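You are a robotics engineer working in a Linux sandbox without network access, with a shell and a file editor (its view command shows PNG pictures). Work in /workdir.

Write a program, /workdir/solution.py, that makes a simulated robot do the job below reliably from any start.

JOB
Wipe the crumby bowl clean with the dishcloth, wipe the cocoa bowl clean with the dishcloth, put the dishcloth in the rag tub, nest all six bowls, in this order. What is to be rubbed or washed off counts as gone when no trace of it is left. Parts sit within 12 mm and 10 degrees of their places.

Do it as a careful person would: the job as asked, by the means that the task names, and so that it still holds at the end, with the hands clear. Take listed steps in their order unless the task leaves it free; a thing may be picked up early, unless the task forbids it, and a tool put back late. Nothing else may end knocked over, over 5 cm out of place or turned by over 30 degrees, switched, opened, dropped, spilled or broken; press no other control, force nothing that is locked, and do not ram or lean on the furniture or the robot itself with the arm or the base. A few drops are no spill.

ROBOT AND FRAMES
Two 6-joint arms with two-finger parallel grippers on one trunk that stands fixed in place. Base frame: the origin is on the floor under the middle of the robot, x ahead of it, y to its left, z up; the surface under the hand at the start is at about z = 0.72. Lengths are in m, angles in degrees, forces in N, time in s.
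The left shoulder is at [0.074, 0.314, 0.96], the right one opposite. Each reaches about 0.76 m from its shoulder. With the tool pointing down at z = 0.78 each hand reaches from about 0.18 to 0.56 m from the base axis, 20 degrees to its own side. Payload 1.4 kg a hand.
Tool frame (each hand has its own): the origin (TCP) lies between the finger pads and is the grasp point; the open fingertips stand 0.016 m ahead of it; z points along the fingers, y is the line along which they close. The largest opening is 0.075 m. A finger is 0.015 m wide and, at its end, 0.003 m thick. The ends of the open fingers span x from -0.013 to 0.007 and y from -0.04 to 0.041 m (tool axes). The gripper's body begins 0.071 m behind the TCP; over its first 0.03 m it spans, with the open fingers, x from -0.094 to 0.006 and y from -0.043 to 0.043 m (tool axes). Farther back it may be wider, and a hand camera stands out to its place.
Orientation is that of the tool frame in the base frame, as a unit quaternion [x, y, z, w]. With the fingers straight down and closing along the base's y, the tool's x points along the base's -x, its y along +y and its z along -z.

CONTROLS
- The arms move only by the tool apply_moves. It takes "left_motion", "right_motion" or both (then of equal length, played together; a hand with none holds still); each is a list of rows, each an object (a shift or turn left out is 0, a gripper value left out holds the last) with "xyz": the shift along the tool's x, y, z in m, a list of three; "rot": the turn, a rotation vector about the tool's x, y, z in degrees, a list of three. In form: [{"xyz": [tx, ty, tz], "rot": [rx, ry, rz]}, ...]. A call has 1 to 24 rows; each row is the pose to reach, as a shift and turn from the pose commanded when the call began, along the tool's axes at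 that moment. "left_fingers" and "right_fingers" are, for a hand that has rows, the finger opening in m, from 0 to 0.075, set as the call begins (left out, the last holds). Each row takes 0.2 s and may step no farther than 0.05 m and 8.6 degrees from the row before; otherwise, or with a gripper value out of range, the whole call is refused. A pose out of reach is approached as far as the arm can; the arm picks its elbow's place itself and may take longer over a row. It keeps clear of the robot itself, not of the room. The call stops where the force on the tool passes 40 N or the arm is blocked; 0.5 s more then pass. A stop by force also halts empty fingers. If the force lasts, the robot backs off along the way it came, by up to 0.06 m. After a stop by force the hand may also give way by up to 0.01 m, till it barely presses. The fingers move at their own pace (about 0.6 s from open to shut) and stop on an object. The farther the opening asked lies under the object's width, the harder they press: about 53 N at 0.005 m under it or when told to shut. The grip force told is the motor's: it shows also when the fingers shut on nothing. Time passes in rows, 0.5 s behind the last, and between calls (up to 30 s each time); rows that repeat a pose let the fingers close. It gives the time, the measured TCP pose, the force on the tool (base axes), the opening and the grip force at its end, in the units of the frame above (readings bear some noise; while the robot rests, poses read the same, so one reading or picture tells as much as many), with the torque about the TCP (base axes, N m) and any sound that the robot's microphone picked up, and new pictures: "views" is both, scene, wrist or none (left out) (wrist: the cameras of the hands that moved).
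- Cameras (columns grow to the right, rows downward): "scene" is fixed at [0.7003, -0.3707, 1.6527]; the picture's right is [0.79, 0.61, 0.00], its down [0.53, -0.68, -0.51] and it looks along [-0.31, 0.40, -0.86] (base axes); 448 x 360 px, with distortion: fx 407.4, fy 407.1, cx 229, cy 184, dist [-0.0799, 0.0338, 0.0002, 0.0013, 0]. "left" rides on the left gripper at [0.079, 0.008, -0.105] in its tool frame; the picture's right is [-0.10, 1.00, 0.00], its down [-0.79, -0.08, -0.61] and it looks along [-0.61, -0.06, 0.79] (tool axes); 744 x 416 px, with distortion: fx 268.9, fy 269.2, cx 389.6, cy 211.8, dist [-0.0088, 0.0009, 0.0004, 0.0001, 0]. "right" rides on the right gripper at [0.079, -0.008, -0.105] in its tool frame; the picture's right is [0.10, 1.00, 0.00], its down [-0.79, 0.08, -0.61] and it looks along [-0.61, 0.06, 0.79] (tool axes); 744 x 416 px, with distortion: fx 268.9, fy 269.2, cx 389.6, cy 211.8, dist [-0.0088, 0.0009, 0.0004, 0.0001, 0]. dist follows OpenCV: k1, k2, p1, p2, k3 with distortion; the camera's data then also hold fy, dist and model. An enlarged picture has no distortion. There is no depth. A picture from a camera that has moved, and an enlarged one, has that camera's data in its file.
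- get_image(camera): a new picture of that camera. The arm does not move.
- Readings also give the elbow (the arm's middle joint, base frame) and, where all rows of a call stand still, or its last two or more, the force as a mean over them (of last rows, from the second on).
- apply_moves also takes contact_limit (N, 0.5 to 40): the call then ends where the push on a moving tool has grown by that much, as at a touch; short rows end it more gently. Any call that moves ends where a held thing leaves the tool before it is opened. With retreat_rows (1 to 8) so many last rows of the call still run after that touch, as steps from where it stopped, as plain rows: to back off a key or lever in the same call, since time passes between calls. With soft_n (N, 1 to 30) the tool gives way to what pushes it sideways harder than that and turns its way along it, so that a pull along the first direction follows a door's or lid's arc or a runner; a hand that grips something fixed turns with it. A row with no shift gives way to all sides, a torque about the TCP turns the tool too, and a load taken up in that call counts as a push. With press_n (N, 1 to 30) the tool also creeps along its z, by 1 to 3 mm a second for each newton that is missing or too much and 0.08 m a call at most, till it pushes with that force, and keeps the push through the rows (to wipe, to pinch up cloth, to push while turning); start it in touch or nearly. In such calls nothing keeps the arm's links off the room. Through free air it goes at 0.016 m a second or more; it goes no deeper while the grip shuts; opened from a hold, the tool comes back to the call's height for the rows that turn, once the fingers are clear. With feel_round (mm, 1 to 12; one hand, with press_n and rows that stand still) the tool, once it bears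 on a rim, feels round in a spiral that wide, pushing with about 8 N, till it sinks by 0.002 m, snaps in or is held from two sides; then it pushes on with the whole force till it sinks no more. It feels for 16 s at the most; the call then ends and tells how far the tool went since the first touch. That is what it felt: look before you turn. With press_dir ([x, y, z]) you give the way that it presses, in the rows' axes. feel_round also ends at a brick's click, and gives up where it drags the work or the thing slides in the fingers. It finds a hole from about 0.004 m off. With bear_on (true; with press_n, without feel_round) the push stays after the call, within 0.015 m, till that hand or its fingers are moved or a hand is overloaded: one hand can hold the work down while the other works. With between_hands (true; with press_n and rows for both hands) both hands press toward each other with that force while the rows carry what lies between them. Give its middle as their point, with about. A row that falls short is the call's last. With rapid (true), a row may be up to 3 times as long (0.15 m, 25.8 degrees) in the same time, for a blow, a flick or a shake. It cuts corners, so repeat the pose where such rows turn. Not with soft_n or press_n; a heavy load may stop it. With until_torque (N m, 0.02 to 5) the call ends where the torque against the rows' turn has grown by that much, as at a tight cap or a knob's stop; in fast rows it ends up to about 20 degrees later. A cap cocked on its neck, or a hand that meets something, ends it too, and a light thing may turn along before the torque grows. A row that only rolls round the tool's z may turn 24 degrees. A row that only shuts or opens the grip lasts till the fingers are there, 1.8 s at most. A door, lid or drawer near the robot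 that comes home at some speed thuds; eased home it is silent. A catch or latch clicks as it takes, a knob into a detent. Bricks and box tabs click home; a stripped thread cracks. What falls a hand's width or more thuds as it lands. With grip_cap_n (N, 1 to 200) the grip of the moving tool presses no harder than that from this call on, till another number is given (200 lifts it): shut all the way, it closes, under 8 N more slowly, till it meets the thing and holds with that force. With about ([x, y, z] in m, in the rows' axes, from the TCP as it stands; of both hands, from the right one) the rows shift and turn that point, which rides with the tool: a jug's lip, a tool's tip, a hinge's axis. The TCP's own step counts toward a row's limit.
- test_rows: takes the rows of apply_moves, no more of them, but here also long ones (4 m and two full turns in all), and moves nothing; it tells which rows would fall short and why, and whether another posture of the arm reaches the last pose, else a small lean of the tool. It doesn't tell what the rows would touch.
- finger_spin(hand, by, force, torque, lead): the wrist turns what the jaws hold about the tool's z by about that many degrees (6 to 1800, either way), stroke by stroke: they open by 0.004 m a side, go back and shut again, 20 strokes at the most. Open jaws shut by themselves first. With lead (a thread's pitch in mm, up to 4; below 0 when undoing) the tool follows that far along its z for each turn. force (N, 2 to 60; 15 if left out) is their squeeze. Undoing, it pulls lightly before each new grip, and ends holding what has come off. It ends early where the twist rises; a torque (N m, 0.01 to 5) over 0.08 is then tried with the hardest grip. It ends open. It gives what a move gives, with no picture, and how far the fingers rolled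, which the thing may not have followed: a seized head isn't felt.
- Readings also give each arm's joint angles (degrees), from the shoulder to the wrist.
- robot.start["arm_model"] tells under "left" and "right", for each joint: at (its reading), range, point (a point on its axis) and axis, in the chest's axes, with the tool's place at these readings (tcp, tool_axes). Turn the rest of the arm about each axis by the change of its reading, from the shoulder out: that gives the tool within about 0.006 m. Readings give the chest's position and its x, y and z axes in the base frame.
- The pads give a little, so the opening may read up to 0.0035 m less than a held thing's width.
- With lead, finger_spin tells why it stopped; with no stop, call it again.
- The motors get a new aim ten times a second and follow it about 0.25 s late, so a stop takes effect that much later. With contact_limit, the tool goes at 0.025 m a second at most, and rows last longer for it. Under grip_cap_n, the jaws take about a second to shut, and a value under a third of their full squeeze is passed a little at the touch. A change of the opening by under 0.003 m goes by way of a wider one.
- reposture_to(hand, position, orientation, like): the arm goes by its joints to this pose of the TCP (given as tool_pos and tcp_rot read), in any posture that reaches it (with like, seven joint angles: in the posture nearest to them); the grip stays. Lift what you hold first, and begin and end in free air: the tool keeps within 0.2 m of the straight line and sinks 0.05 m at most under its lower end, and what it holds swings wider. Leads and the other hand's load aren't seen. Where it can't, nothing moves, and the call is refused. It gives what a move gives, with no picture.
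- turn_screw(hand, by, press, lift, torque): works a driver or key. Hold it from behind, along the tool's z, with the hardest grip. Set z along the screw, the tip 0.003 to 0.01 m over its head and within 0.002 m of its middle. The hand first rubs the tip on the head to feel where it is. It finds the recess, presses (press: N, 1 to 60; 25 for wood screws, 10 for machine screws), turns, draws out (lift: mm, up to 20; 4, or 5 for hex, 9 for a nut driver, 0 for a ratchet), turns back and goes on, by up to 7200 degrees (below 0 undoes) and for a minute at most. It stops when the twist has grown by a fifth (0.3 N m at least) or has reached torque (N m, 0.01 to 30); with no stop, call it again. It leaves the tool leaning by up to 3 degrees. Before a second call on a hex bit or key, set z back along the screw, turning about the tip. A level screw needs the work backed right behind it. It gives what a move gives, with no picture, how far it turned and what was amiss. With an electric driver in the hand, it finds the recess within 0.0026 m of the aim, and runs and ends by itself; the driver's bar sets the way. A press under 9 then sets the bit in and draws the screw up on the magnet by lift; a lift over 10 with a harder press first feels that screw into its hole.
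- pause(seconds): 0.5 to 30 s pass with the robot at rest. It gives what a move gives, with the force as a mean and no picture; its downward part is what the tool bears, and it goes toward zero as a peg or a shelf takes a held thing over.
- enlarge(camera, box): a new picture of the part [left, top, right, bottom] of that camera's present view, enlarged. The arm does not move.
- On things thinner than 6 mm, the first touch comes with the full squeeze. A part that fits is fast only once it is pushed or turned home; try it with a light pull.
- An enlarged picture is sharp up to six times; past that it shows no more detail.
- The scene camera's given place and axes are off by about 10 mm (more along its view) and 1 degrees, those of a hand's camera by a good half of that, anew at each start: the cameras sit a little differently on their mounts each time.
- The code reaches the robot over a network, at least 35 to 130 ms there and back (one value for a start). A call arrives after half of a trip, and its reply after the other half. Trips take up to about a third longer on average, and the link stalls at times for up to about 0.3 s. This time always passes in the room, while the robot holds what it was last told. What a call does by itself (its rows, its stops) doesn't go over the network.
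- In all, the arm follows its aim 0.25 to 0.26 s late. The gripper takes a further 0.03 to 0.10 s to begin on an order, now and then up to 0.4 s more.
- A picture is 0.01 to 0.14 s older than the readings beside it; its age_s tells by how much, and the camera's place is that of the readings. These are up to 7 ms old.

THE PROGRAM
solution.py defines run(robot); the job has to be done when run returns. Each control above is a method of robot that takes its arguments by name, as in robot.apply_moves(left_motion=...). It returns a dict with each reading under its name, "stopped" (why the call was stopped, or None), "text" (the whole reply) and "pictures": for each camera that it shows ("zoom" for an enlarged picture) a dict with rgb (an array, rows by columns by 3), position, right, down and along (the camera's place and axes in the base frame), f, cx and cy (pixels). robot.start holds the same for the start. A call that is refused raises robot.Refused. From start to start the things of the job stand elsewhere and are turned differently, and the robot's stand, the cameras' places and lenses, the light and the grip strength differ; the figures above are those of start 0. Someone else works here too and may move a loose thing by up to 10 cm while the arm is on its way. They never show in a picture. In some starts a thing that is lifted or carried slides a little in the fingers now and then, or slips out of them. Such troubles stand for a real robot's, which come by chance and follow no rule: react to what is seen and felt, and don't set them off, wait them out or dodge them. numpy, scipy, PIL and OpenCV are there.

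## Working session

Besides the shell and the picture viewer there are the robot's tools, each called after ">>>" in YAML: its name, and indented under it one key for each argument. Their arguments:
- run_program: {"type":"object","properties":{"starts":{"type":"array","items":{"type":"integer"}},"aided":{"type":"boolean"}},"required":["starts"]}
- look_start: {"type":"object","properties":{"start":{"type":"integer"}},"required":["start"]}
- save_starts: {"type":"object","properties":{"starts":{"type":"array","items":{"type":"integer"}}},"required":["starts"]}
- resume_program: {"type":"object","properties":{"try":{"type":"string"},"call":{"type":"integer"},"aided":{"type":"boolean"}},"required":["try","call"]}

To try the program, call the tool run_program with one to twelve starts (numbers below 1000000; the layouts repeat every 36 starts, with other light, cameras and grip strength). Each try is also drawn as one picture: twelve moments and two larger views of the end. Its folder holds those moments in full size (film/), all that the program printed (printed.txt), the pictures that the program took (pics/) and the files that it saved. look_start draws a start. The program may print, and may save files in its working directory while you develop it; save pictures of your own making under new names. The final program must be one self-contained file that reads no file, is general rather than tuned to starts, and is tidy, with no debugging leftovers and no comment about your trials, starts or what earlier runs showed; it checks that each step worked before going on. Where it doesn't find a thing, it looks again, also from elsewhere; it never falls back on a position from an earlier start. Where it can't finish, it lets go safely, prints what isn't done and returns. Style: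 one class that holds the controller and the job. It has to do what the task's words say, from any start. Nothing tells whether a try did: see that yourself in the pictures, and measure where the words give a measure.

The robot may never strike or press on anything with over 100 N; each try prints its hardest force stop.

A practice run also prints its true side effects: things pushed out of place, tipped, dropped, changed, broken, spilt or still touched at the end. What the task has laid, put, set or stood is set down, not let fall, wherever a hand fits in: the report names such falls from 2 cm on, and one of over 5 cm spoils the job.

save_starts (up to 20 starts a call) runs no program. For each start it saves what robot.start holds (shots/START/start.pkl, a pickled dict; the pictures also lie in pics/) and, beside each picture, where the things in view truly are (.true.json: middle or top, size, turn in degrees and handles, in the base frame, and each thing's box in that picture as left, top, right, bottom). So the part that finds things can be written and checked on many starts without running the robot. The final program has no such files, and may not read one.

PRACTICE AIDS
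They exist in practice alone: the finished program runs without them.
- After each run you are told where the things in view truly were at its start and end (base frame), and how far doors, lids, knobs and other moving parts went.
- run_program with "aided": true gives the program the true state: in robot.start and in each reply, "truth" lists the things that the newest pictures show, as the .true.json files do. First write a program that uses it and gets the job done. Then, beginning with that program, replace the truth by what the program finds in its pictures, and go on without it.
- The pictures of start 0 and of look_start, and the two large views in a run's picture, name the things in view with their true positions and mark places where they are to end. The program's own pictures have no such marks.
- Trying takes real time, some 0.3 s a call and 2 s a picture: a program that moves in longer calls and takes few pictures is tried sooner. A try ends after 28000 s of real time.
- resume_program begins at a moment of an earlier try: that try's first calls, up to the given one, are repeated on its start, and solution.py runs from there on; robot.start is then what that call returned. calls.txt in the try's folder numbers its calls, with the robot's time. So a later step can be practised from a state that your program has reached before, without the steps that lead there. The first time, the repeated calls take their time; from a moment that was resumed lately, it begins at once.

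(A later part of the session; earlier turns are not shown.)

```bash
cd /workdir && cat src/1_geo.py src/2_vis.py
```

```text
"""Wipes two soiled bowls with the dishcloth, puts the cloth in the rag tub and nests six bowls.

Things are found with the hand cameras: a vessel by its rolled rim, the cloth by its colour.
A pose is a pair (position, rotation matrix) in the base frame.
"""
from itertools import product
from types import SimpleNamespace

import cv2
import numpy as np
from scipy.ndimage import maximum_filter
from scipy.spatial.transform import Rotation

UP = np.array([0.0, 0.0, 1.0])
TABLE = 0.72

CRUMBY, COCOA, TUB, CLOTH = "crumby bowl", "cocoa bowl", "rag tub", "dishcloth"
LARGE, MEDIUM, SMALL, TINY = (f"{size} prep bowl" for size in ("large", "medium", "small", "tiny"))
BOWLS = (CRUMBY, COCOA, LARGE, MEDIUM, SMALL, TINY)
VESSELS = BOWLS + (TUB,)
RADIUS = dict(zip(VESSELS + (CLOTH,), (0.1105, 0.0955, 0.0815, 0.0675, 0.0545, 0.0415, 0.074, 0.07)))
HEIGHT = dict(zip(VESSELS + (CLOTH,), (0.059, 0.054, 0.050, 0.046, 0.041, 0.036, 0.075, 0.015)))
FLARE = dict(zip(BOWLS, np.radians((30, 29, 29, 25, 21, 19))))  # the wall's lean under the rim
BITE = dict(zip(BOWLS, (0.032, 0.027, 0.026, 0.024, 0.021, 0.018)))  # fingertips below the rim
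FLOOR_SHARE = 0.53  # a bowl's flat floor against its rim
SHEET = 0.002  # thickness of a bowl's floor
BEAD = 0.002  # radius of the roll at a rim
GLOSSY = 0.48  # log contrast inside a vessel that parts the steel bowls from the matt tub

SHOULDER = {"left": np.array([0.06, 0.3, 0.96]), "right": np.array([0.06, -0.3, 0.96])}
OTHER = {"left": "right", "right": "left"}
SHOULDER_OFFSET, UPPER_ARM, FOREARM, ELBOW_BEND = 0.02, 0.264, 0.2522, 0.2405
WRIST_LINK, HAND_LENGTH, HAND_OFFSET, FINGERTIP = 0.074, 0.1663, 0.044, 0.016
PAD_MIDDLE = -0.006  # along the tool's x
JOINT_LOW = np.radians([-100, -70, 14, -88, -88, -118])
JOINT_HIGH = np.radians([100, 118, 165, 88, 88, 118])
JOINT_LAG = np.radians([0.2, 0.85, 0.55, 0.55, 0.6, 0.45])  # friction holds a joint this far back
PLATFORM_FRONT, PLATFORM_BOTTOM, PLATFORM_TOP = 0.17, 0.82, 0.895


# ---------------------------------------------------------------- geometry

def turn(vector):
    return cv2.Rodrigues(np.asarray(vector, float))[0]


def turn_vector(matrix):
    return Rotation.from_matrix(matrix).as_rotvec()


def unit(vector):
    return vector / (np.linalg.norm(vector, axis=-1, keepdims=True) + 1e-12)


def level(vector):
    return np.array([vector[0], vector[1], 0.0])


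def apart(a, b):
    return float(np.hypot(a[0] - b[0], a[1] - b[1]))


def heading(angle):
    return np.array([np.cos(angle), np.sin(angle), 0.0])


def ring(count):
    angle = np.linspace(0, 2 * np.pi, count, endpoint=False)
    return np.column_stack([np.cos(angle), np.sin(angle), np.zeros(count)])


def righting(normal):
    """The smallest turn that points this direction straight up, as a rotation vector."""
    return unit(np.cross(normal, UP)) * np.arccos(np.clip(normal[2], -1, 1))


def rim_height(name):
    return TABLE + HEIGHT[name] - BEAD


def pointing_down(yaw=0.0, lean=0.0, outward=(1.0, 0.0, 0.0)):
    """Fingers down, turned by yaw, then swung by lean so that they point more outward."""
    return turn(np.cross(outward, UP) * lean) @ turn(UP * yaw) @ np.diag([-1.0, 1.0, -1.0])


def rim_grip(name, centre, azimuth, side, lean):
    """Pose with one finger inside and one outside the wall of a level bowl with this rim centre."""
    out = heading(azimuth)
    along = -(np.cos(lean) * UP + np.sin(lean) * out)
    closing = side * (np.cos(lean) * out - np.sin(lean) * UP)
    rotation = np.column_stack([np.cross(closing, along), closing, along])
    top = centre + out * (RADIUS[name] - 1.5 * BEAD) + UP * BEAD
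    return top + rotation @ [-PAD_MIDDLE, 0.0, BITE[name] - FINGERTIP], rotation


def held_bowl(name, grasp):
    """Rim centre and axes of a held bowl in the tool frame.

    The grasp is the rim's point between the fingers, the wall's flare (signed by its side) and the pitch.
    """
    axes = turn([0.0, grasp[4], 0.0]) @ turn([grasp[3], 0.0, 0.0]) @ np.diag([-1.0, 1.0, -1.0])
    return grasp[:3] + np.sign(grasp[3]) * (RADIUS[name] - BEAD) * axes[:, 1], axes


def shifted(pose, shift):
    return pose[0] + shift, pose[1]


def backed(pose, distance):
    return shifted(pose, -distance * pose[1][:, 2])


def line(start, end, step=0.04, turn_step=0.12):
    """Evenly spaced poses after start, up to end."""
    spin = turn_vector(start[1].T @ end[1])
    count = int(max(np.linalg.norm(end[0] - start[0]) / step, np.linalg.norm(spin) / turn_step)) + 1
    return [(start[0] + (end[0] - start[0]) * t, start[1] @ turn(spin * t)) for t in np.arange(1, count + 1) / count]


def posture(hand, pose):
    """Joint angles for a pose, the arm's length to spare, and the two wrist points."""
    position, rotation = pose
    along = rotation[:, 2]
    wrist = position - HAND_LENGTH * along - HAND_OFFSET * rotation[:, 0]
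    reach = wrist - SHOULDER[hand]
    azimuth = np.arctan2(reach[1], reach[0])
    out, side = heading(azimuth), heading(azimuth + np.pi / 2)
    pitch = np.arctan2(-along[2], along @ out)
    link = WRIST_LINK * (np.cos(pitch) * out - np.sin(pitch) * UP)
    ahead, above = (reach - link) @ out - SHOULDER_OFFSET, (reach - link)[2]
    spare = UPPER_ARM + FOREARM - np.hypot(ahead, above)
    span = UPPER_ARM + FOREARM - min(max(spare, 1e-6), 0.48)
    shoulder = (np.pi / 2 - np.arctan2(above, ahead)
                - np.arccos((UPPER_ARM ** 2 + span ** 2 - FOREARM ** 2) / (2 * UPPER_ARM * span)))
    elbow = ELBOW_BEND + np.arccos((span ** 2 - UPPER_ARM ** 2 - FOREARM ** 2) / (2 * UPPER_ARM * FOREARM))
    unrolled = -np.sin(pitch) * out - np.cos(pitch) * UP
    angles = np.array([azimuth, shoulder, elbow, pitch - shoulder - elbow + np.pi / 2,
                       np.arcsin(np.clip(along @ side, -1, 1)),
                       np.arctan2(-unrolled @ rotation[:, 1], unrolled @ rotation[:, 0])])
    return SimpleNamespace(angles=angles, spare=spare, wrist=wrist, knuckle=wrist - link,
                           motor=wrist - 0.05 * unrolled)


def pose_of(hand, angles):
    azimuth, shoulder, elbow, bend, swing, roll = angles
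    out, side = heading(azimuth), heading(azimuth + np.pi / 2)
    forearm, pitch = shoulder + elbow - ELBOW_BEND, shoulder + elbow + bend - np.pi / 2
    link = np.cos(pitch) * out - np.sin(pitch) * UP
    wrist = (SHOULDER[hand] + SHOULDER_OFFSET * out + WRIST_LINK * link
             + UPPER_ARM * (np.sin(shoulder) * out + np.cos(shoulder) * UP)
             + FOREARM * (np.sin(forearm) * out + np.cos(forearm) * UP))
    along = np.cos(swing) * link + np.sin(swing) * side
    across = turn(along * roll) @ (-np.sin(pitch) * out - np.cos(pitch) * UP)
    return (wrist + HAND_LENGTH * along + HAND_OFFSET * across,
            np.column_stack([across, np.cross(along, across), along]))


def freedom(hand, pose):
    """Degrees left to the nearest joint stop; the arm's full stretch counts 1 degree to 2 mm."""
    arm = posture(hand, pose)
    stops = np.minimum(arm.angles - JOINT_LOW, JOINT_HIGH - arm.angles)
    stops[2] = JOINT_HIGH[2] - arm.angles[2]
    return min(np.degrees(stops.min()), arm.spare * 500)


def sweep(hand, start, end):
    """Like line, but the hand turns the way its joints allow, and keeps within their reach."""
    first, last = posture(hand, start).angles, posture(hand, end).angles
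    fine = [(start[0] + (end[0] - start[0]) * t, pose_of(hand, first + (last - first) * t)[1])
            for t in np.linspace(0, 1, 9)]
    spin = sum(np.linalg.norm(turn_vector(a[1].T @ b[1])) for a, b in zip(fine, fine[1:]))
    count = int(max(np.linalg.norm(end[0] - start[0]) / 0.04, spin / 0.125)) + 1
    return [(start[0] + (end[0] - start[0]) * t, pose_of(hand, first + (last - first) * t)[1])
            for t in np.arange(1, count + 1) / count]


def hand_balls(hand, pose, opening):
    """Balls (centres and radii) that stand in for the fingers, the camera and the wrist."""
    local = [[x, side * (opening / 2 + thickness), FINGERTIP - 0.078 * share, 0.0]
             for share, thickness in ((0.2, 0.006), (0.4, 0.01), (0.6, 0.018), (0.8, 0.025), (1.0, 0.033))
             for side in (-1, 1) for x in (0.007 - 0.011 * share, -0.013 - 0.05 * share)]
    local += [[x, y, -0.072, 0.0] for x in (0.006, -0.044, -0.094) for y in (-0.045, 0.0, 0.045)]
    local = np.array(local + [[0.085, 0.0, -0.107, 0.018], [0.04, 0.0, -0.115, 0.012]])
    arm = posture(hand, pose)
    return (np.vstack([pose[0] + local[:, :3] @ pose[1].T, arm.wrist, arm.knuckle, arm.motor]),
            np.r_[local[:, 3], 0.05, 0.05, 0.04])


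# ---------------------------------------------------------------- pictures

def make_view(picture):
    """A picture with its camera, its edges (double-angle form, length 0 to 1) and its sharp slopes."""
    view = SimpleNamespace(
        rgb=picture["rgb"], eye=np.array(picture["position"], float),
        axes=np.array([picture["right"], picture["down"], picture["along"]], float),
        f=np.array([picture["f"], picture.get("fy", picture["f"])]),
        centre=np.array([picture["cx"], picture["cy"]]),
        dist=np.array(picture.get("dist", np.zeros(5)), float))
    view.clear = np.zeros(view.rgb.shape[:2], np.uint8)
    view.clear[2:-2, 2:-2] = 1
    view.grey = np.log(view.rgb.astype(np.float32).mean(axis=2) + 15)
    fine = cv2.GaussianBlur(view.grey, (0, 0), 0.8) - cv2.GaussianBlur(view.grey, (0, 0), 3.0)
    gx, gy = cv2.Scharr(fine, -1, 1, 0) / 32, cv2.Scharr(fine, -1, 0, 1) / 32
    power = gx * gx + gy * gy
    local = cv2.GaussianBlur(power, (0, 0), 3.0)
    floor = max(0.006, 2.2 * float(np.sqrt(np.percentile(power, 30))))
    view.edges = np.dstack([gx * gx - gy * gy, 2 * gx * gy]) / (power + 0.6 * local + floor ** 2)[..., None]
    colour = np.log(view.rgb.astype(np.float32) + 12)
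    shades = np.dstack([colour.mean(axis=2), 2.5 * (colour[..., 2] - colour[..., 0])])
    sharp = cv2.GaussianBlur(shades, (0, 0), 0.8) - cv2.GaussianBlur(shades, (0, 0), 2.2)
    view.slopes = np.dstack([cv2.Scharr(sharp, -1, 1, 0), cv2.Scharr(sharp, -1, 0, 1)]) / 32
    return view


def project(view, points):
    local = (points - view.eye) @ view.axes.T
    depth = np.maximum(local[..., 2], 1e-3)
    x, y = np.clip(local[..., 0] / depth, -2, 2), np.clip(local[..., 1] / depth, -2, 2)
    k1, k2, p1, p2, _ = view.dist
    r2 = x * x + y * y
    gain = 1 + r2 * (k1 + r2 * k2)
    return view.centre + view.f * np.stack([x * gain + 2 * p1 * x * y + p2 * (r2 + 2 * x * x),
                                            y * gain + 2 * p2 * x * y + p1 * (r2 + 2 * y * y)], -1)


def rays(view, pixels):
    matrix = np.array([[view.f[0], 0, view.centre[0]], [0, view.f[1], view.centre[1]], [0, 0, 1]])
    flat = cv2.undistortPoints(np.asarray(pixels, float).reshape(-1, 1, 2), matrix, view.dist)[:, 0]
    return unit(np.column_stack([flat, np.ones(len(flat))]) @ view.axes)


def sample(image, pixels):
    grid = pixels.reshape(-1, pixels.shape[-2], 2).astype(np.float32)
    parts = [cv2.remap(image, grid[i:i + 30000], None, cv2.INTER_LINEAR) for i in range(0, len(grid), 30000)]
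    return np.concatenate(parts).reshape(pixels.shape[:-1] + image.shape[2:])


def on_plane(view, pixels, height):
    levelling = turn([*view.error[1:], 0.0])
    eye, direction = view.pivot + levelling @ (view.eye - view.pivot), rays(view, pixels) @ levelling.T
    return eye + direction * ((height + view.error[0] - eye[2]) / np.minimum(direction[:, 2], -0.05))[:, None]


def hide(view, points, margin=0):
    """Takes the outline of these points out of the part of the picture that is searched."""
    hull = cv2.convexHull(project(view, points).astype(np.int32))
    cv2.fillConvexPoly(view.clear, hull, 0)
    if margin:
        cv2.polylines(view.clear, [hull], True, 0, 2 * margin)


def hide_gripper(view, pose, opening):
    half = opening / 2
    finger = np.array([[0.008, half - 0.002, 0.017], [0.008, half + 0.006, 0.017], [-0.015, half - 0.002, 0.016],
                       [-0.004, half + 0.030, -0.045], [-0.004, half + 0.034, -0.066],
                       [-0.06, half - 0.002, -0.06], [-0.06, half + 0.032, -0.066]])
    body = np.array([[x, y, -0.06] for x in (-0.006, -0.2) for y in (-0.06, 0.06)])
    for part in (finger, finger * [1, -1, 1], body):
        hide(view, pose[0] + part @ pose[1].T)


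def find_tip(grey, near):
    """Pixel of the dark fingertip that points up near the expected pixel."""
    u, v = np.round(near).astype(int)
    patch = cv2.GaussianBlur(grey[v - 35:v + 55, u - 55:u + 55], (0, 0), 0.8)
    dark, light = np.percentile(patch[55:], 12), np.percentile(patch[:45], 60)
    mask = (patch < dark + 0.42 * (light - dark)).astype(np.uint8)
    labels = cv2.connectedComponents(cv2.morphologyEx(mask, cv2.MORPH_OPEN, np.ones((3, 3))))[1]
    bottom = labels[-1][labels[-1] > 0]
    if not len(bottom):
        return None
    rows, columns = np.nonzero(labels == np.bincount(bottom).argmax())
    top = rows <= rows.min() + 2
    if rows.min() == 0 or np.ptp(columns[top]) > 10:
        return None
    return np.array([u - 55 + columns[top].mean(), v - 35 + rows.min()])


def outline(view, points):
    """Pixels of closed curves and their outward normals in the picture."""
    pixels = project(view, points)
    along = unit(np.roll(pixels, -1, -2) - np.roll(pixels, 1, -2))
    return pixels, np.stack([-along[..., 1], along[..., 0]], -1)


def agreement(edges, pixels, normals):
    field = sample(edges, pixels)
    nx, ny = normals[..., 0], normals[..., 1]
    return field[..., 0] * (nx * nx - ny * ny) + 2 * field[..., 1] * nx * ny


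def tilted(points, tilt, pivot):
    """Points of a level world in the frame of the readings, which is tilted about pivot."""
    return (points - pivot) @ turn([tilt[0], tilt[1], 0.0]) + pivot


def rim_points(rims, count):
    """Middle lines of rims, which are rows of offset (x, y, z) and radius."""
    return rims[:, None, :3] + (rims[:, None, 3:] - BEAD) * ring(count)


def lone_rim(name):
    return np.array([[0.0, 0.0, 0.0, RADIUS[name]]])


def rim_frame(view, points):
    """Pixels, normals and pixels to the millimetre along rims, each as one flat list."""
    pixels, normals = outline(view, points)
    across = unit(np.cross(np.roll(points, -1, -2) - np.roll(points, 1, -2), points - view.eye))
    scale = np.abs(((project(view, points + 0.001 * across) - pixels) * normals).sum(-1)).clip(0.5, 10)
    return pixels.reshape(-1, 1, 2), normals.reshape(-1, 1, 2), scale.reshape(-1, 1)


def band_match(view, pixels, normals, scale):
    """How much each place across a line, in quarter millimetres, looks like the middle of a rim.

    A rim is a light band with a sharp outer edge. Three points along the line give one row.
    """
    places = pixels + (np.arange(-64, 65) / 4 * scale)[..., None] * normals
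    seen = (sample(view.clear, places) > 0).reshape(-1, 3, 129).all(axis=1)
    slopes = sample(view.slopes, places)
    slopes = slopes[..., :2] * normals[..., :1] + slopes[..., 2:] * normals[..., 1:]
    slopes = (slopes.reshape(-1, 3, 129, 2).mean(axis=1) * seen[..., None]).astype(np.float32)
    power = (slopes ** 2).sum(axis=-1)
    norm = power + 6 * cv2.blur(power, (49, 3)) + 0.004 ** 2
    light, blue = slopes[..., 0] / np.sqrt(norm), slopes[..., 1] / np.sqrt(norm)
    match = (np.roll(power / norm + 0.35 * blue, -8, 1) - 0.3 * np.roll(cv2.blur(light, (5, 1)), -7, 1)
             + 0.4 * np.roll(cv2.blur(light, (13, 1)), 7, 1))
    usual = (match * seen).sum(axis=1, keepdims=True) / (seen.sum(axis=1, keepdims=True) + 1)
    return np.where(np.roll(seen, -8, 1), match - usual, 0).astype(np.float32), seen[:, 56:73].all(axis=1)


def refine(view, shape, start, prior, spread, reach):
    """Fits the five values from which shape makes rims, by trials that narrow down from within reach of start."""
    state, chance = np.array(start, float), np.random.default_rng(0)
    for span in (1000 * reach, 2.0):
        pixels, normals, scale = rim_frame(view, shape(state))
        match, seen = band_match(view, pixels, normals, scale)
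        effect = np.hstack([((project(view, shape(state + 1e-4 * axis)).reshape(-1, 1, 2) - pixels) * normals).sum(2)
                            for axis in np.eye(5)]) / (1e-4 * scale)
        effect = effect[1::3]
        firmness = effect[seen].T @ effect[seen] / max(seen.sum(), 1) + np.diag((0.5 * span / spread) ** 2)
        stride = np.linalg.cholesky(np.linalg.inv(firmness)).T
        best, width = np.zeros((1, 5)), span / 4
        for blur, keep in ((0.25 * span, 30), (0.15 * span, 12), (0.1 * span, 6)):
            steps = chance.normal(size=(len(best), 2400 // len(best), 5)) @ stride
            trials = np.vstack([best, (best[:, None] + width * steps).reshape(-1, 5)])
            columns = np.rint(4 * trials @ effect.T).clip(-52, 52).astype(np.int32) + 64
            soft = cv2.GaussianBlur(match, (0, 0), 2.8 * blur, sigmaY=0.01)
            merit = soft.take(columns + 129 * np.arange(len(soft), dtype=np.int32)).mean(axis=1)
            order = np.argsort(0.003 * (((state + trials - prior) / spread) ** 2).sum(axis=1) - merit)
            best, fitness, width = trials[order[:keep]], merit[order[0]], 0.35 * blur
        state = state + best[0]
    pixels, normals, scale = (part[1::3] for part in rim_frame(view, shape(state)))
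    band = pixels + (np.linspace(-2.6, 2.6, 9) * scale)[..., None] * normals
    strength = np.linalg.norm(sample(view.edges, band), axis=-1)
    aligned = (agreement(view.edges, band, normals) / (strength + 1e-6)).clip(0) ** 8
    support = np.clip((strength * (1.3 * aligned - 0.3)).mean(axis=1) / 0.25, -1, 1) @ seen
    score = (0.5 * support + 0.8 * len(seen) * fitness) / max(seen.sum(), 0.3 * len(seen))
    return SimpleNamespace(state=state, rim=shape(state)[0, ::3], seen=seen.mean(), score=score)


def fit_rims(view, rims, start, prior, spread, reach):
    """Fits the centre of a set of level rims and the tilt of the hand's readings."""
    circles = rim_points(rims, 300 if len(rims) < 3 else 150)
    fit = refine(view, lambda values: tilted(values[:3] + circles, values[3:], view.pivot), start, prior, spread, reach)
    fit.centre, fit.tilt = fit.state[:3], fit.state[3:]
    fit.score -= 0.02 * (((fit.state - prior) / spread)[2:] ** 2).sum()
    return fit


def softened(view, pixels):
    return cv2.GaussianBlur(view.edges * view.clear[..., None], (0, 0), max(0.8, pixels))


def rough_match(view, edges, rims):
    """How well each set of rims, given as points, lies on edges."""
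    pixels, normals = outline(view, rims)
    seen = sample(view.clear, pixels) > 0
    return ((agreement(edges, pixels, normals) * seen).sum(axis=(-1, -2))
            / np.maximum(seen.sum(axis=(-1, -2)), 0.55 * rims.shape[-2] * rims.shape[-3]))


def peaks(scores, count):
    """Indices of the highest local peaks of a table of scores."""
    places = np.argwhere(scores >= maximum_filter(scores, 3))
    return sorted(map(tuple, places), key=lambda at: -scores[at])[:count]


def find_rims(view, rims, near, span, doubt=(0.007, 0.045), error=None, count=5):
    """Fits, best first, of a set of rims within span of a guessed centre.

    error is the rise and tilt to expect in the hand's readings, doubt that of the two.
    """
    error = view.error if error is None else error
    near, tilt = near + UP * error[0], error[1:]
    distance, radius = np.linalg.norm(near - view.eye), rims[0, 3]
    step = float(np.clip(distance * 0.016, 0.0025, 0.0055))
    axis = np.arange(-int(span / step), int(span / step) + 1) * step
    flat = near + np.stack(np.meshgrid(axis, axis, [0.0], indexing="ij"), -1)[:, :, 0]
    scale_doubt = (doubt[0] + doubt[1] * apart(near, view.pivot)) / max(view.eye[2] - near[2], 0.05)
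    layers = int(np.clip(round(1.5 * scale_doubt * radius / step), 0, 3))
    depths = np.arange(-layers, layers + 1)[:, None] * step / radius
    centres = flat[:, :, None] + depths * (flat - view.eye)[:, :, None]
    edges, circles = softened(view, 0.55 * step * view.f[0] / distance), rim_points(rims, 36 if len(rims) < 3 else 20)
    scores = np.full(centres.shape[:3], -1.0, np.float32)
    framed = (np.abs(project(view, flat) - view.centre) < 1.15 * view.centre).all(axis=-1) | (span < 0.05)
    for index in np.flatnonzero(framed.any(axis=1)):
        row = centres[index, framed[index]][..., None, None, :]
        scores[index, framed[index]] = rough_match(view, edges, tilted(row + circles, tilt, view.pivot))
    spread = np.array([0.2, 0.2, doubt[0], doubt[1], doubt[1]])
    fits = [fit_rims(view, rims, np.r_[centres[at], tilt], np.r_[flat[at[:2]], tilt], spread, 0.009)
            for at in peaks(scores, count)]
    return sorted(fits, key=lambda fit: -fit.score)


def find_held(view, pose, name, grasp, looseness):
    """Fits the grasp, as held_bowl takes it, of a rim that runs between the fingers."""
    circle = rim_points(lone_rim(name), 300)

    def shape(values, stride=1):
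        centre, axes = held_bowl(name, values)
        return pose[0] + (centre + circle[:, ::stride] @ axes.T) @ pose[1].T

    spread = np.array([0.002, 0.0007, 0.003, 0.05, 0.05]) * [1, 1, min(looseness, 2), looseness, looseness]
    angles = np.linspace(-2, 2, 1 + 2 * int(4 * looseness)) * spread[3]
    guesses = grasp + np.array([[[[0, 0, slide, flare, pitch] for slide in np.linspace(-2, 2, 7) * spread[2]]
                                 for pitch in angles] for flare in angles])
    rims = np.array([shape(guess, 10) for guess in guesses.reshape(-1, 5)])
    scores = rough_match(view, softened(view, 2.5), rims).reshape(guesses.shape[:3]).astype(np.float32)
    return max((refine(view, shape, guesses[at][scores[at].argmax()], grasp, spread, 0.006)
                for at in peaks(scores.max(axis=2), 3)), key=lambda fit: fit.score)


def gloss(view, fit):
    """How far the glints inside a rim outshine its duller parts: under GLOSSY for the tub, over it for steel."""
    middle = fit.rim.mean(axis=0)
    pixels = np.array([project(view, middle + (fit.rim - middle) * share) for share in np.arange(0.1, 0.85, 0.05)])
    seen = (sample(view.clear, pixels) > 0) & (sample(cv2.dilate(cloth_mask(view), np.ones((13, 13))), pixels) == 0)
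    return np.ptp(np.percentile(sample(view.grey, pixels)[seen], (20, 97))) if seen.mean() > 0.2 else GLOSSY


def mismatch(view, name, fit):
    """Marks down a fit whose surface is wrong for it; only the tub and two bowls are alike in size."""
    sense = {TUB: 1, LARGE: -1, MEDIUM: -1}.get(name, 0)
    return sense and float(np.clip(4 * sense * (gloss(view, fit) - GLOSSY), 0, 0.4))


def find_vessels(view, names):
    """The vessels that a wide view shows, as fits by name; a floor inside a rim is not taken for one."""
    fits = []
    for name in names:
        for fit in find_rims(view, lone_rim(name), level(view.eye + 0.15 * view.axes[2]) + UP * rim_height(name), 0.32):
            if fit.score > 0.45 and fit.seen > 0.45:
                fit.score -= mismatch(view, name, fit)
                fit.name, fit.outline = name, project(view, fit.rim).astype(np.float32)
                fits += [fit] * bool(fit.score > 0.45)
    kept = []
    for fit in sorted(fits, key=lambda fit: -fit.score):
        if all(np.linalg.norm(fit.outline - other.outline, axis=1).mean() > 0.2 * np.ptp(fit.outline, axis=0).mean()
               for other in kept):
            kept.append(fit)
    found = {}
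    for fit in kept:
        middle = tuple(map(float, fit.outline.mean(0)))
        if not any(cv2.pointPolygonTest(other.outline, middle, False) > 0
                   and cv2.contourArea(other.outline) > cv2.contourArea(fit.outline) for other in kept):
            found.setdefault(fit.name, fit)
    return found


def cloth_mask(view):
    """Patches that are as red as the clean cloth somewhere and no yellower than the soiled one."""
    colour = np.log(cv2.GaussianBlur(view.rgb, (0, 0), 1.0).astype(np.float32) + 6)
    red, yellow = colour[..., 0] - colour[..., 1], colour[..., 1] - colour[..., 2]
    red, yellow = red - np.median(red), np.maximum(yellow - np.median(yellow), 0)
    core, brown = (cv2.morphologyEx(mask.astype(np.uint8), cv2.MORPH_OPEN, np.ones((3, 3))) for mask in (
        (red - 0.7 * yellow > 0.2) & (colour[..., 0] > 3.5), (red - 0.5 * yellow > 0.09) & (red > 0.22)))
    brown = cv2.morphologyEx(brown, cv2.MORPH_CLOSE, cv2.getStructuringElement(cv2.MORPH_ELLIPSE, (13, 13)))
    patches = cv2.connectedComponents(brown)[1]
    return brown * np.isin(patches, patches[core > 0])


def find_cloth(view):
    """The largest cloth-coloured patch, laid out on the table, or None."""
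    patches = []
    for contour in cv2.findContours(cloth_mask(view), cv2.RETR_EXTERNAL, cv2.CHAIN_APPROX_NONE)[0]:
        if cv2.contourArea(contour) < 200:
            continue
        pixels = contour[:, 0].astype(float)
        edge = (on_plane(view, pixels, TABLE + 0.008)[:, :2] * 1000).astype(np.float32)
        moments = cv2.moments(edge)
        centre = np.array([moments["m10"], moments["m01"], 0.0]) / max(moments["m00"], 1.0) / 1000
        if 1500 < moments["m00"] < 55000 and apart(centre, view.eye) < 1.4 * (view.eye[2] - TABLE):
            whole = sample(cv2.erode(view.clear, np.ones((5, 5))), pixels[None]).mean()
            patches.append(SimpleNamespace(centre=centre, edge=edge, area=moments["m00"] * 1e-6, whole=whole,
                                           yaw=np.radians(cv2.minAreaRect(edge)[2])))
    return max(patches, key=lambda patch: patch.area, default=None)


def specks(image):
    """How much each pixel is the middle of a small round hollow; lines and steps count for nothing."""
    depths = []
    for size in (2.0, 3.5):
        soft = cv2.GaussianBlur(image, (0, 0), size)
        xx, yy, xy, x, y = (cv2.Sobel(soft, -1, *order) for order in ((2, 0), (0, 2), (1, 1), (1, 0), (0, 1)))
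        depths.append(size ** 2 * ((xx + yy) / 2 - 1.6 * np.hypot((xx - yy) / 2, xy)) - size * np.hypot(x, y) / 4)
    return np.max(depths, axis=0)


def find_traces(view, name, fit):
    """Specks on a bowl's floor as offsets from its middle, and which of the floor's points are hidden.

    Crumbs show by their yellow; cocoa is dark, and redder than the flecks of a reflection.
    """
    axis = np.arange(-0.7 * RADIUS[name], 0.7 * RADIUS[name], 0.0004)
    offsets = np.stack(np.meshgrid(axis, axis, [0.0]), -1)[:, :, 0]
    share = np.linalg.norm(offsets, axis=-1) / RADIUS[name]
    pixels = project(view, tilted(fit.centre - UP * (HEIGHT[name] - BEAD - SHEET) + offsets, fit.tilt, view.pivot))
    colour = np.log(sample(view.rgb.astype(np.float32), pixels) + 10)
    warmth = colour[..., 0] - colour[..., 2]
    covered = (cv2.GaussianBlur(warmth, (0, 0), 2) > np.percentile(warmth, 30) + 0.22).astype(np.uint8)
    covered = cv2.morphologyEx(covered, cv2.MORPH_OPEN, np.ones((17, 17))) | (sample(view.clear, pixels) == 0)
    hidden = cv2.dilate(covered, np.ones((15, 15))) > 0
    dark, red = specks(colour.mean(axis=2)), specks(colour[..., 1:].mean(axis=2) - colour[..., 0])
    marked = specks(-warmth) > 0.03 if name == CRUMBY else dark > np.where(red > 0.009, 0.035, 0.075)
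    return offsets[marked & ~hidden & (share < FLOOR_SHARE + 0.04)], hidden[share < FLOOR_SHARE]
```

```bash
cd /workdir && sed -n 1,400p src/3_job.py
```

```text
# ---------------------------------------------------------------- controller and job

class BowlJob:
    """Drives the two arms, keeps a map of the things on the table and does the steps in order."""

    STEPS = ("wipe the crumby bowl", "wipe the cocoa bowl", "put the dishcloth in the rag tub", "nest the bowls")
    LOOKOUTS = (  # x, y to the hand's own side, z, yaw towards that side, lean
        (0.25, 0.27, 0.98, 0, -8), (0.44, 0.25, 0.98, 0, 8), (0.58, 0.24, 1.0, 85, 28), (0.32, 0.28, 0.98, 80, 2),
        (0.26, 0.08, 0.97, 0, 0), (0.42, 0.06, 0.96, 0, 14), (0.56, 0.12, 1.0, 70, 28), (0.30, 0.30, 0.93, 0, -12))

    def __init__(self, robot):
        self.robot = robot
        self.reading = robot.start
        self.lead = {hand: np.zeros(6) for hand in SHOULDER}  # joint commands less joint readings
        self.lag = {hand: JOINT_LAG.copy() for hand in SHOULDER}  # the lead that makes each joint slide
        self.error = {hand: np.zeros(3) for hand in SHOULDER}  # rise and tilt of the table as the hand reads it
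        self.mount = {}  # each hand camera's place in its tool frame
        self.holding = dict.fromkeys(SHOULDER)
        self.load = None  # the bowl last gripped and how it sits in the fingers
        self.place = {}
        self.table = None  # lower and upper corner of the stretch that the things were found on
        self.side_limits = [-0.40, 0.40]
        self.nest = {CRUMBY: np.zeros(3)}  # nested bowls, each with its rim's offset from the outermost
        self.failed_grips = []
        self.wiper = None
        self.done = dict.fromkeys(self.STEPS, False)

    def run(self):
        try:
            self.survey(VESSELS + (CLOTH,))
            self.wiper = min(SHOULDER, key=lambda hand: sum(apart(SHOULDER[hand], self.known(name))
                                                            for name in (CLOTH, TUB, CRUMBY, COCOA)))
            for name in (CRUMBY, COCOA):
                self.bring_within_reach(name)
            actions = lambda: self.wipe(CRUMBY), lambda: self.wipe(COCOA), self.stow_cloth, self.nest_bowls
            for step, action in zip(self.STEPS, actions):
                self.done[step] = action()
        except (RuntimeError, self.robot.Refused) as trouble:
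            print(f"Stopped: {trouble}.")
        self.clear_hands()
        left = [step for step, done in self.done.items() if not done]
        print("Not done, or not seen to be done: " + "; ".join(left) + "." if left else "All steps are done.")

    def clear_hands(self):
        """Sets down whatever is still held and parks both arms."""
        for hand in sorted(SHOULDER, key=lambda hand: self.holding[hand] is None):
            try:
                if self.holding[hand]:
                    self.put_aside(hand)
                self.park(hand)
            except (RuntimeError, self.robot.Refused) as trouble:
                print(f"The {hand} hand is not parked: {trouble}.")

    # ------------------------------------------------------------ moving

    def pose(self, hand):
        return (np.array(self.reading[f"{hand}_tool_pos"]),
                Rotation.from_quat(self.reading[f"{hand}_tcp_rot"]).as_matrix())

    def opening(self, hand):
        return self.reading[f"{hand}_gripper_width"]

    def send(self, hand, origin, poses, **options):
        """One call with these poses as rows from origin; true if it ran to its end."""
        rows = [{"xyz": (origin[1].T @ (position - origin[0])).tolist(),
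                 "rot": np.degrees(turn_vector(origin[1].T @ rotation)).tolist()} for position, rotation in poses]
        self.reading = self.robot.apply_moves(**{f"{hand}_motion": rows}, **options)
        name = self.holding[hand]
        if name:
            self.place[name] = level(self.pose(hand)[0] if name == CLOTH else self.held_centre(hand))
            self.holding[hand] = name if self.opening(hand) > 0.0006 else None
        return not self.reading["stopped"] and not any("out of reach" in key for key in self.reading)

    def move(self, hand, path, fingers=None, touching=False):
        """Follows a path, leading each joint by its friction; true if it got to the end.

        If the path may end in a touch, what the command then lies beyond the hand is kept in mind.
        A bowl is moved in short calls, and no farther once it slides in the fingers.
        """
        angles, lag = posture(hand, self.pose(hand)).angles, self.lag[hand]
        command = pose_of(hand, angles + self.lead[hand])
        rows, senses = [command], []
        for pose in path:
            previous, angles = angles, posture(hand, pose).angles
            sense = np.clip((angles - previous) / 0.002, -1, 1)
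            aim = np.clip(angles + lag * sense, JOINT_LOW + 0.02, JOINT_HIGH - 0.02)
            added = line(rows[-1], pose_of(hand, aim), 0.049, 0.147)
            rows += added
            senses += [sense] * len(added)
        rows = rows[1:]
        options = {} if fingers is None else {f"{hand}_fingers": fingers}
        loaded, width = self.holding[hand] in BOWLS, self.opening(hand)
        size = int(np.ceil(len(rows) / np.ceil(len(rows) / (8 if loaded else 20))))
        for first in range(0, len(rows), size):
            part, sense = rows[first:first + size], senses[first:first + size][-1]
            before = posture(hand, self.pose(hand)).angles
            if not self.send(hand, command, part, **options):
                self.lead[hand] = np.zeros(6)
                return False
            angles, command = posture(hand, self.pose(hand)).angles, part[-1]
            lead = posture(hand, command).angles - angles
            if not touching:
                sliding = (np.abs(sense) == 1) & (np.abs(angles - before) > 0.006)
                reversing = sliding & (self.lead[hand] * sense < -0.9 * lag) & (not loaded)
                lag += 0.15 * reversing * np.clip(lead * sense - lag, -JOINT_LAG, JOINT_LAG)
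                lead = np.where(sliding, lag * sense, np.clip(lead, -lag, lag))
            self.lead[hand] = lead
            if loaded and self.opening(hand) < width - 0.0006:
                return False
        return True

    def go(self, hand, pose, step=0.04, **options):
        return self.move(hand, line(self.pose(hand), pose, step), **options)

    def settle(self, hand, pose, within=0.003):
        """Makes up for what friction left of a move."""
        for _ in range(2):
            if np.linalg.norm(self.pose(hand)[0] - pose[0]) > within:
                self.go(hand, pose, 0.02)

    def grip(self, hand, opening):
        pose = self.pose(hand)
        self.send(hand, pose, [pose] * 2, **{f"{hand}_fingers": opening})

    def press(self, hand, force, path, **options):
        """Follows a level path while pushing straight down."""
        origin = self.pose(hand)
        arrived = self.send(hand, origin, path, press_n=force, press_dir=(-origin[1][2]).tolist(), **options)
        pose = self.pose(hand)
        self.lead[hand] = posture(hand, shifted(pose, -0.011 * UP)).angles - posture(hand, pose).angles
        return arrived

    def clearance(self, hand, pose, opening, ignore=(), inside=()):
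        """Least gap between the hand and what is known round it; inside names the vessels it may enter."""
        points, radii = hand_balls(hand, pose, opening)
        x, y, z = points.T
        gaps = [z - TABLE + 0.01, y - self.side_limits[0], self.side_limits[1] - y,
                np.maximum(x - PLATFORM_FRONT, np.maximum(z - PLATFORM_TOP, PLATFORM_BOTTOM - z))]
        for name, place in self.place.items():
            if name in ignore or name == CLOTH or name in self.holding.values():
                continue
            out, above = np.hypot(x - place[0], y - place[1]) - RADIUS[name], z - TABLE - HEIGHT[name]
            if name in inside:
                flare = FLARE.get(name, 0.15)
                gaps.append(np.where(above > 0, np.hypot(out, above),
                                     np.abs(out * np.cos(flare) - above * np.sin(flare))) - BEAD)
            else:
                gaps.append(np.maximum(out, above))
        others, sizes = hand_balls(OTHER[hand], self.parked(OTHER[hand]), 0.03)
        gaps.append((np.linalg.norm(points[:, None] - others[-12:], axis=2) - sizes[-12:]).min(1) - 0.03)
        return float((np.min(gaps, axis=0) - radii).min())

    def strain(self, hand, poses, opening, care=2, **around):
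        """How awkward the worst of these poses is: about 1 is tight, 10 and more cannot be done."""
        free = min(freedom(hand, pose) for pose in poses)
        if free < 1.5:
            return 11.5 - free
        gap = min(self.clearance(hand, pose, opening, **around) for pose in poses)
        if gap < 0.002:
            return 10.0 + (0.002 - gap) * 200
        return 2 * max(0.0, 1 - free / 18) ** 2 + care * max(0.0, 1 - gap / 0.03) ** 2

    def travel(self, hand, goal, fingers=None):
        """Takes the hand, empty or with the cloth, to a pose by a way that is clear."""
        if not np.allclose(self.pose(OTHER[hand])[0], self.parked(OTHER[hand])[0], atol=0.03):
            self.park(OTHER[hand])
        for _ in range(3):
            if self.move(hand, self.route(hand, goal, fingers), fingers):
                return
            if "held thing" not in str(self.reading["stopped"]):
                self.go(hand, backed(self.pose(hand), 0.02))
        raise RuntimeError(f"the {hand} hand cannot get where it has to go")

    def route(self, hand, goal, fingers):
        start = self.pose(hand)
        opening = max(self.opening(hand), fingers or 0.0)
        lowest = 0.87 if self.holding[hand] == CLOTH else 0.845
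        middle = SHOULDER[hand] + [0.29, -0.2 * SHOULDER[hand][1], -0.02], pointing_down(0, 0.1)
        routes = []
        for rank, (height, via) in enumerate([(lowest, []), (0.89, []), (0.93, []), (lowest, [middle]),
                                              (0.92, [middle])]):
            ends = [shifted(pose, UP * max(0.0, height - pose[0][2])) for pose in (start, goal)]
            stations = [start] + [ends[0]] * int(height - start[0][2] > 0.008) + via
            stations += [ends[1]] * int(height - goal[0][2] > 0.008) + [goal]
            path = [pose for a, b in zip(stations, stations[1:]) for pose in sweep(hand, a, b)]
            cost = self.strain(hand, path[1:-1] or path, opening) + 0.15 * rank
            routes.append((cost, rank, path))
            if cost < 2.2:
                break
        return min(routes)[2]

    @staticmethod
    def parked(hand):
        return SHOULDER[hand] + [0.16, 0.0, 0.02], pointing_down()

    def park(self, hand):
        goal = self.parked(hand)
        for _ in range(3):
            if np.allclose(self.pose(hand)[0], goal[0], atol=0.02) or self.move(hand, self.route(hand, goal, None)):
                return
        raise RuntimeError(f"the {hand} hand cannot get out of the way")

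    # ------------------------------------------------------------ looking

    def snapshot(self, hand):
        return self.robot.get_image(camera=hand)["pictures"][hand], self.pose(hand), self.opening(hand)

    def calibrate(self, hand, shots):
        """Finds the camera's true place on the hand from where the open fingertips show."""
        picture, pose, opening = shots[-1]
        view = make_view(picture)
        tips = np.array([[0.005, side * (opening / 2 + 0.0015), FINGERTIP] for side in (-1, 1)])
        greys = np.array([shot[0]["rgb"].mean(axis=2) for shot in shots], np.float32)
        stated, mounts = pose[1].T @ (view.eye - pose[0]), []
        for grey in (greys.mean(axis=0), greys.max(axis=0), *greys):
            pixels = [find_tip(grey, near) for near in project(view, pose[0] + tips @ pose[1].T)]
            if all(pixel is not None for pixel in pixels):
                planes = [np.eye(3) - np.outer(ray, ray) for ray in rays(view, pixels) @ pose[1]]
                mount = np.linalg.solve(sum(planes), sum(plane @ tip for plane, tip in zip(planes, tips)))
                if np.linalg.norm(planes[0] @ (tips[0] - mount)) < 0.0015 and np.abs(mount - stated).max() < 0.025:
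                    mounts.append(mount)
        self.mount[hand] = np.median(mounts, axis=0) if mounts else stated

    def view_of(self, hand, shot):
        picture, pose, opening = shot
        view = make_view(picture)
        view.eye, view.pivot, view.error = pose[0] + pose[1] @ self.mount[hand], pose[0], self.error[hand]
        hide_gripper(view, pose, opening)
        if self.holding[hand] == CLOTH:
            view.clear[cv2.dilate(cloth_mask(view), np.ones((7, 7))) > 0] = 0
        return view

    def look(self, hand):
        return self.view_of(hand, self.snapshot(hand))

    def survey(self, wanted):
        """Looks over the table from one lookout after another till the wanted things are well seen."""
        sightings = []
        for first in range(0, len(self.LOOKOUTS), 2):
            for hand in sorted(SHOULDER, key=lambda hand: abs(self.pose(hand)[0][1])):
                if self.holding[hand] in BOWLS or self.holding[OTHER[hand]] in BOWLS:
                    continue
                shots, side = [], np.sign(SHOULDER[hand][1])
                for x, y, z, yaw, lean in self.LOOKOUTS[first:first + 2]:
                    self.travel(hand, (np.array([x, side * y, z]), pointing_down(*np.radians([side * yaw, lean]))))
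                    shots.append(self.snapshot(hand))
                if hand not in self.mount:
                    self.calibrate(hand, [(self.robot.start["pictures"][hand],)] + shots)
                for shot in shots:
                    sightings += self.things_in(self.view_of(hand, shot))
            found = self.tally(sightings)
            if all(name in found and found[name][0] > 0.5 for name in wanted):
                break
        for name, (_, place) in found.items():
            self.note(name, place)
        if self.table is None and self.place:
            feet = [place + way * 0.5 * RADIUS[name] for name, place in self.place.items() for way in ring(4)]
            self.table = np.min(feet, axis=0), np.max(feet, axis=0)
        return all(name in found for name in wanted)

    def things_in(self, view):
        """Sightings as (worth, name, place); what is seen from straight above is worth most."""
        things = []
        for name, fit in find_vessels(view, [name for name in VESSELS if not self.nested(name)]).items():
            self.learn_error(view, name, fit)
            things.append((fit.score * min(1.0, 0.3 + fit.seen), name, fit.centre))
        cloth = None if CLOTH in self.holding.values() else find_cloth(view)
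        if cloth:
            things.append((min(1.0, cloth.area / 0.006) * (0.3 + 0.6 * cloth.whole), CLOTH, cloth.centre))
        return [(worth - 0.2 * apart(place, view.eye) / (view.eye[2] - TABLE), name, place)
                for worth, name, place in things]

    @staticmethod
    def tally(sightings):
        """Each thing's best place with the worth of all sightings there; two vessels never share a place."""
        ranked = [(sum(worth for worth, other, there in sightings if other == name and apart(place, there) < 0.06),
                   own, name, place) for own, name, place in sightings]
        found = {}
        for total, _, name, place in sorted(ranked, key=lambda entry: -entry[0] - entry[1]):
            if name not in found and all(apart(place, there) > 0.6 * (RADIUS[name] + RADIUS[other])
                                         for other, (_, there) in found.items() if CLOTH not in (name, other)):
                found[name] = total, place
        return found

    @staticmethod
    def learn_error(view, name, fit):
        """A bowl's rim is level and of known height, so a good fit tells how far the hand's readings are off."""
        if name != TUB and fit.score > 0.6 and fit.seen > 0.5:
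            view.error += 0.4 * (np.r_[fit.centre[2] - rim_height(name), fit.tilt] - view.error)

    def note(self, name, place):
        self.place[name] = level(place)
        self.side_limits = [min(self.side_limits[0], place[1] - RADIUS[name] - 0.06),
                            max(self.side_limits[1], min(place[1] + RADIUS[name] + 0.04, self.side_limits[1] + 0.3))]

    def known(self, name):
        if name not in self.place:
            self.search(name)
        return self.place[name]

    def search(self, name):
        if not self.survey([name]):
            raise RuntimeError(f"the {name} is not to be found")

    def nested(self, name):
        return name != CRUMBY and name in self.nest

    def sight(self, view, name, spans=(0.03, 0.13), seen=0.35):
        """The named vessel, standing level at or near its known place, or None."""
        best, least = None, 0.47
        for span in spans:
            for fit in find_rims(view, lone_rim(name), self.place[name] + UP * rim_height(name), span):
                moved = apart(fit.centre, self.place[name])
                worth = fit.score + 0.1 * (moved < 0.012)
                on_another = any(apart(fit.centre, self.place[other]) < 0.75 * max(RADIUS[other], RADIUS[name])
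                                 for other in VESSELS if other != name and other in self.place
                                 and not self.nested(other))
                if (worth > least and fit.seen > seen and not on_another
                        and (moved < 0.04 or mismatch(view, name, fit) < 0.3)):
                    best, least = fit, worth
            if least > 0.65:
                break
        if best:
            self.note(name, best.centre)
            self.learn_error(view, name, best)
        return best

    def sight_neighbours(self, view, name):
        for other in VESSELS:
            if other != name and other in self.place and apart(self.place[other], self.place[name]) < 0.32:
                self.nested(other) or self.sight(view, other, spans=(0.03,), seen=0.6)

    @staticmethod
    def rims_of(nest):
        return np.array([[*offset, RADIUS[name]] for name, offset in nest.items()])

    def sight_nest(self, view, nest):
        """All rims of a nest as one thing, at or near its known place, or None."""
        for span in (0.03, 0.13):
            fit = find_rims(view, self.rims_of(nest), self.place[CRUMBY] + UP * rim_height(CRUMBY), span)[0]
            if fit.score > 0.45 and fit.seen > 0.25:
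                for name in self.nest:
                    self.note(name, fit.centre)
                self.learn_error(view, CRUMBY, fit)
                return fit
        return None

    def outlook(self, hand, point, radius, distance=0.28, aside=0.0, afresh=False):
        """The handiest pose, with its cost, from which the hand's camera sees a circle from above.

        The circle shows over the fingers or, with aside, next to them. Afresh, the hand turns to a new side.
        """
        now, options = self.pose(hand), []
        outward = unit(level(point - SHOULDER[hand]))
        for yaw in np.radians(np.arange(-120, 121, 20)):
            for lean in np.radians((-24, -12, 0, 12, 24, 36)):
                rotation = pointing_down(np.arctan2(outward[1], outward[0]) + yaw, lean, outward)
                sight_line = rotation @ unit(np.array([-(radius + 0.03) / distance, aside, 1.0]))
                pose = point - distance * sight_line - rotation @ self.mount[hand], rotation
                turning = np.linalg.norm(turn_vector(now[1].T @ rotation))
                cost = (self.strain(hand, [pose], self.opening(hand)) + 6 * (1 + sight_line[2]) + 0.4 * turning
                        + 4 * afresh * max(0.0, 1 - turning) + 100 * max(0, 0.85 - pose[0][2]))
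                options.append((cost, len(options), pose))
        return min(options)[::2]

    def look_at(self, hand, name, margin=0.0, fingers=None, **manner):
        """A view from above of a thing's known place, past the cloth if the hand holds it."""
        point = self.place[name] + UP * rim_height(name)
        outlooks = [self.outlook(hand, point, RADIUS[name] + margin, aside=aside, **manner)
                    for aside in ((-0.7, 0.7) if self.holding[hand] else (0.0,))]
        self.travel(hand, min(outlooks, key=lambda outlook: outlook[0])[1], fingers)
        return self.look(hand)

    def relocate(self, hand, name):
        """Looks again, from above and then from everywhere, for a vessel that is not where it was."""
        if not self.sight(self.look_at(hand, name, 0.03, distance=0.32), name):
            self.search(name)

    def nearest_hand(self, name):
        return min(SHOULDER, key=lambda hand: apart(self.place[name], SHOULDER[hand]))

    # ------------------------------------------------------------ the cloth

    def hover_over(self, hand, name, plan):
        """Goes to the pose that plan gives for the vessel's place till that place is sure; false without a pose."""
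        confirmed = False
        for _ in range(5):
            expected, pose = self.known(name), plan()
            if pose is None:
                return False
            self.travel(hand, pose)
            seen = self.sight(self.look(hand), name) or confirmed
            if not seen:
                self.relocate(hand, name)
            confirmed = apart(self.place[name], expected) < 0.03
            if seen and confirmed:
                return True
        raise RuntimeError(f"the {name} cannot be seen from above")

    def pinch_spot(self, cloth):
```

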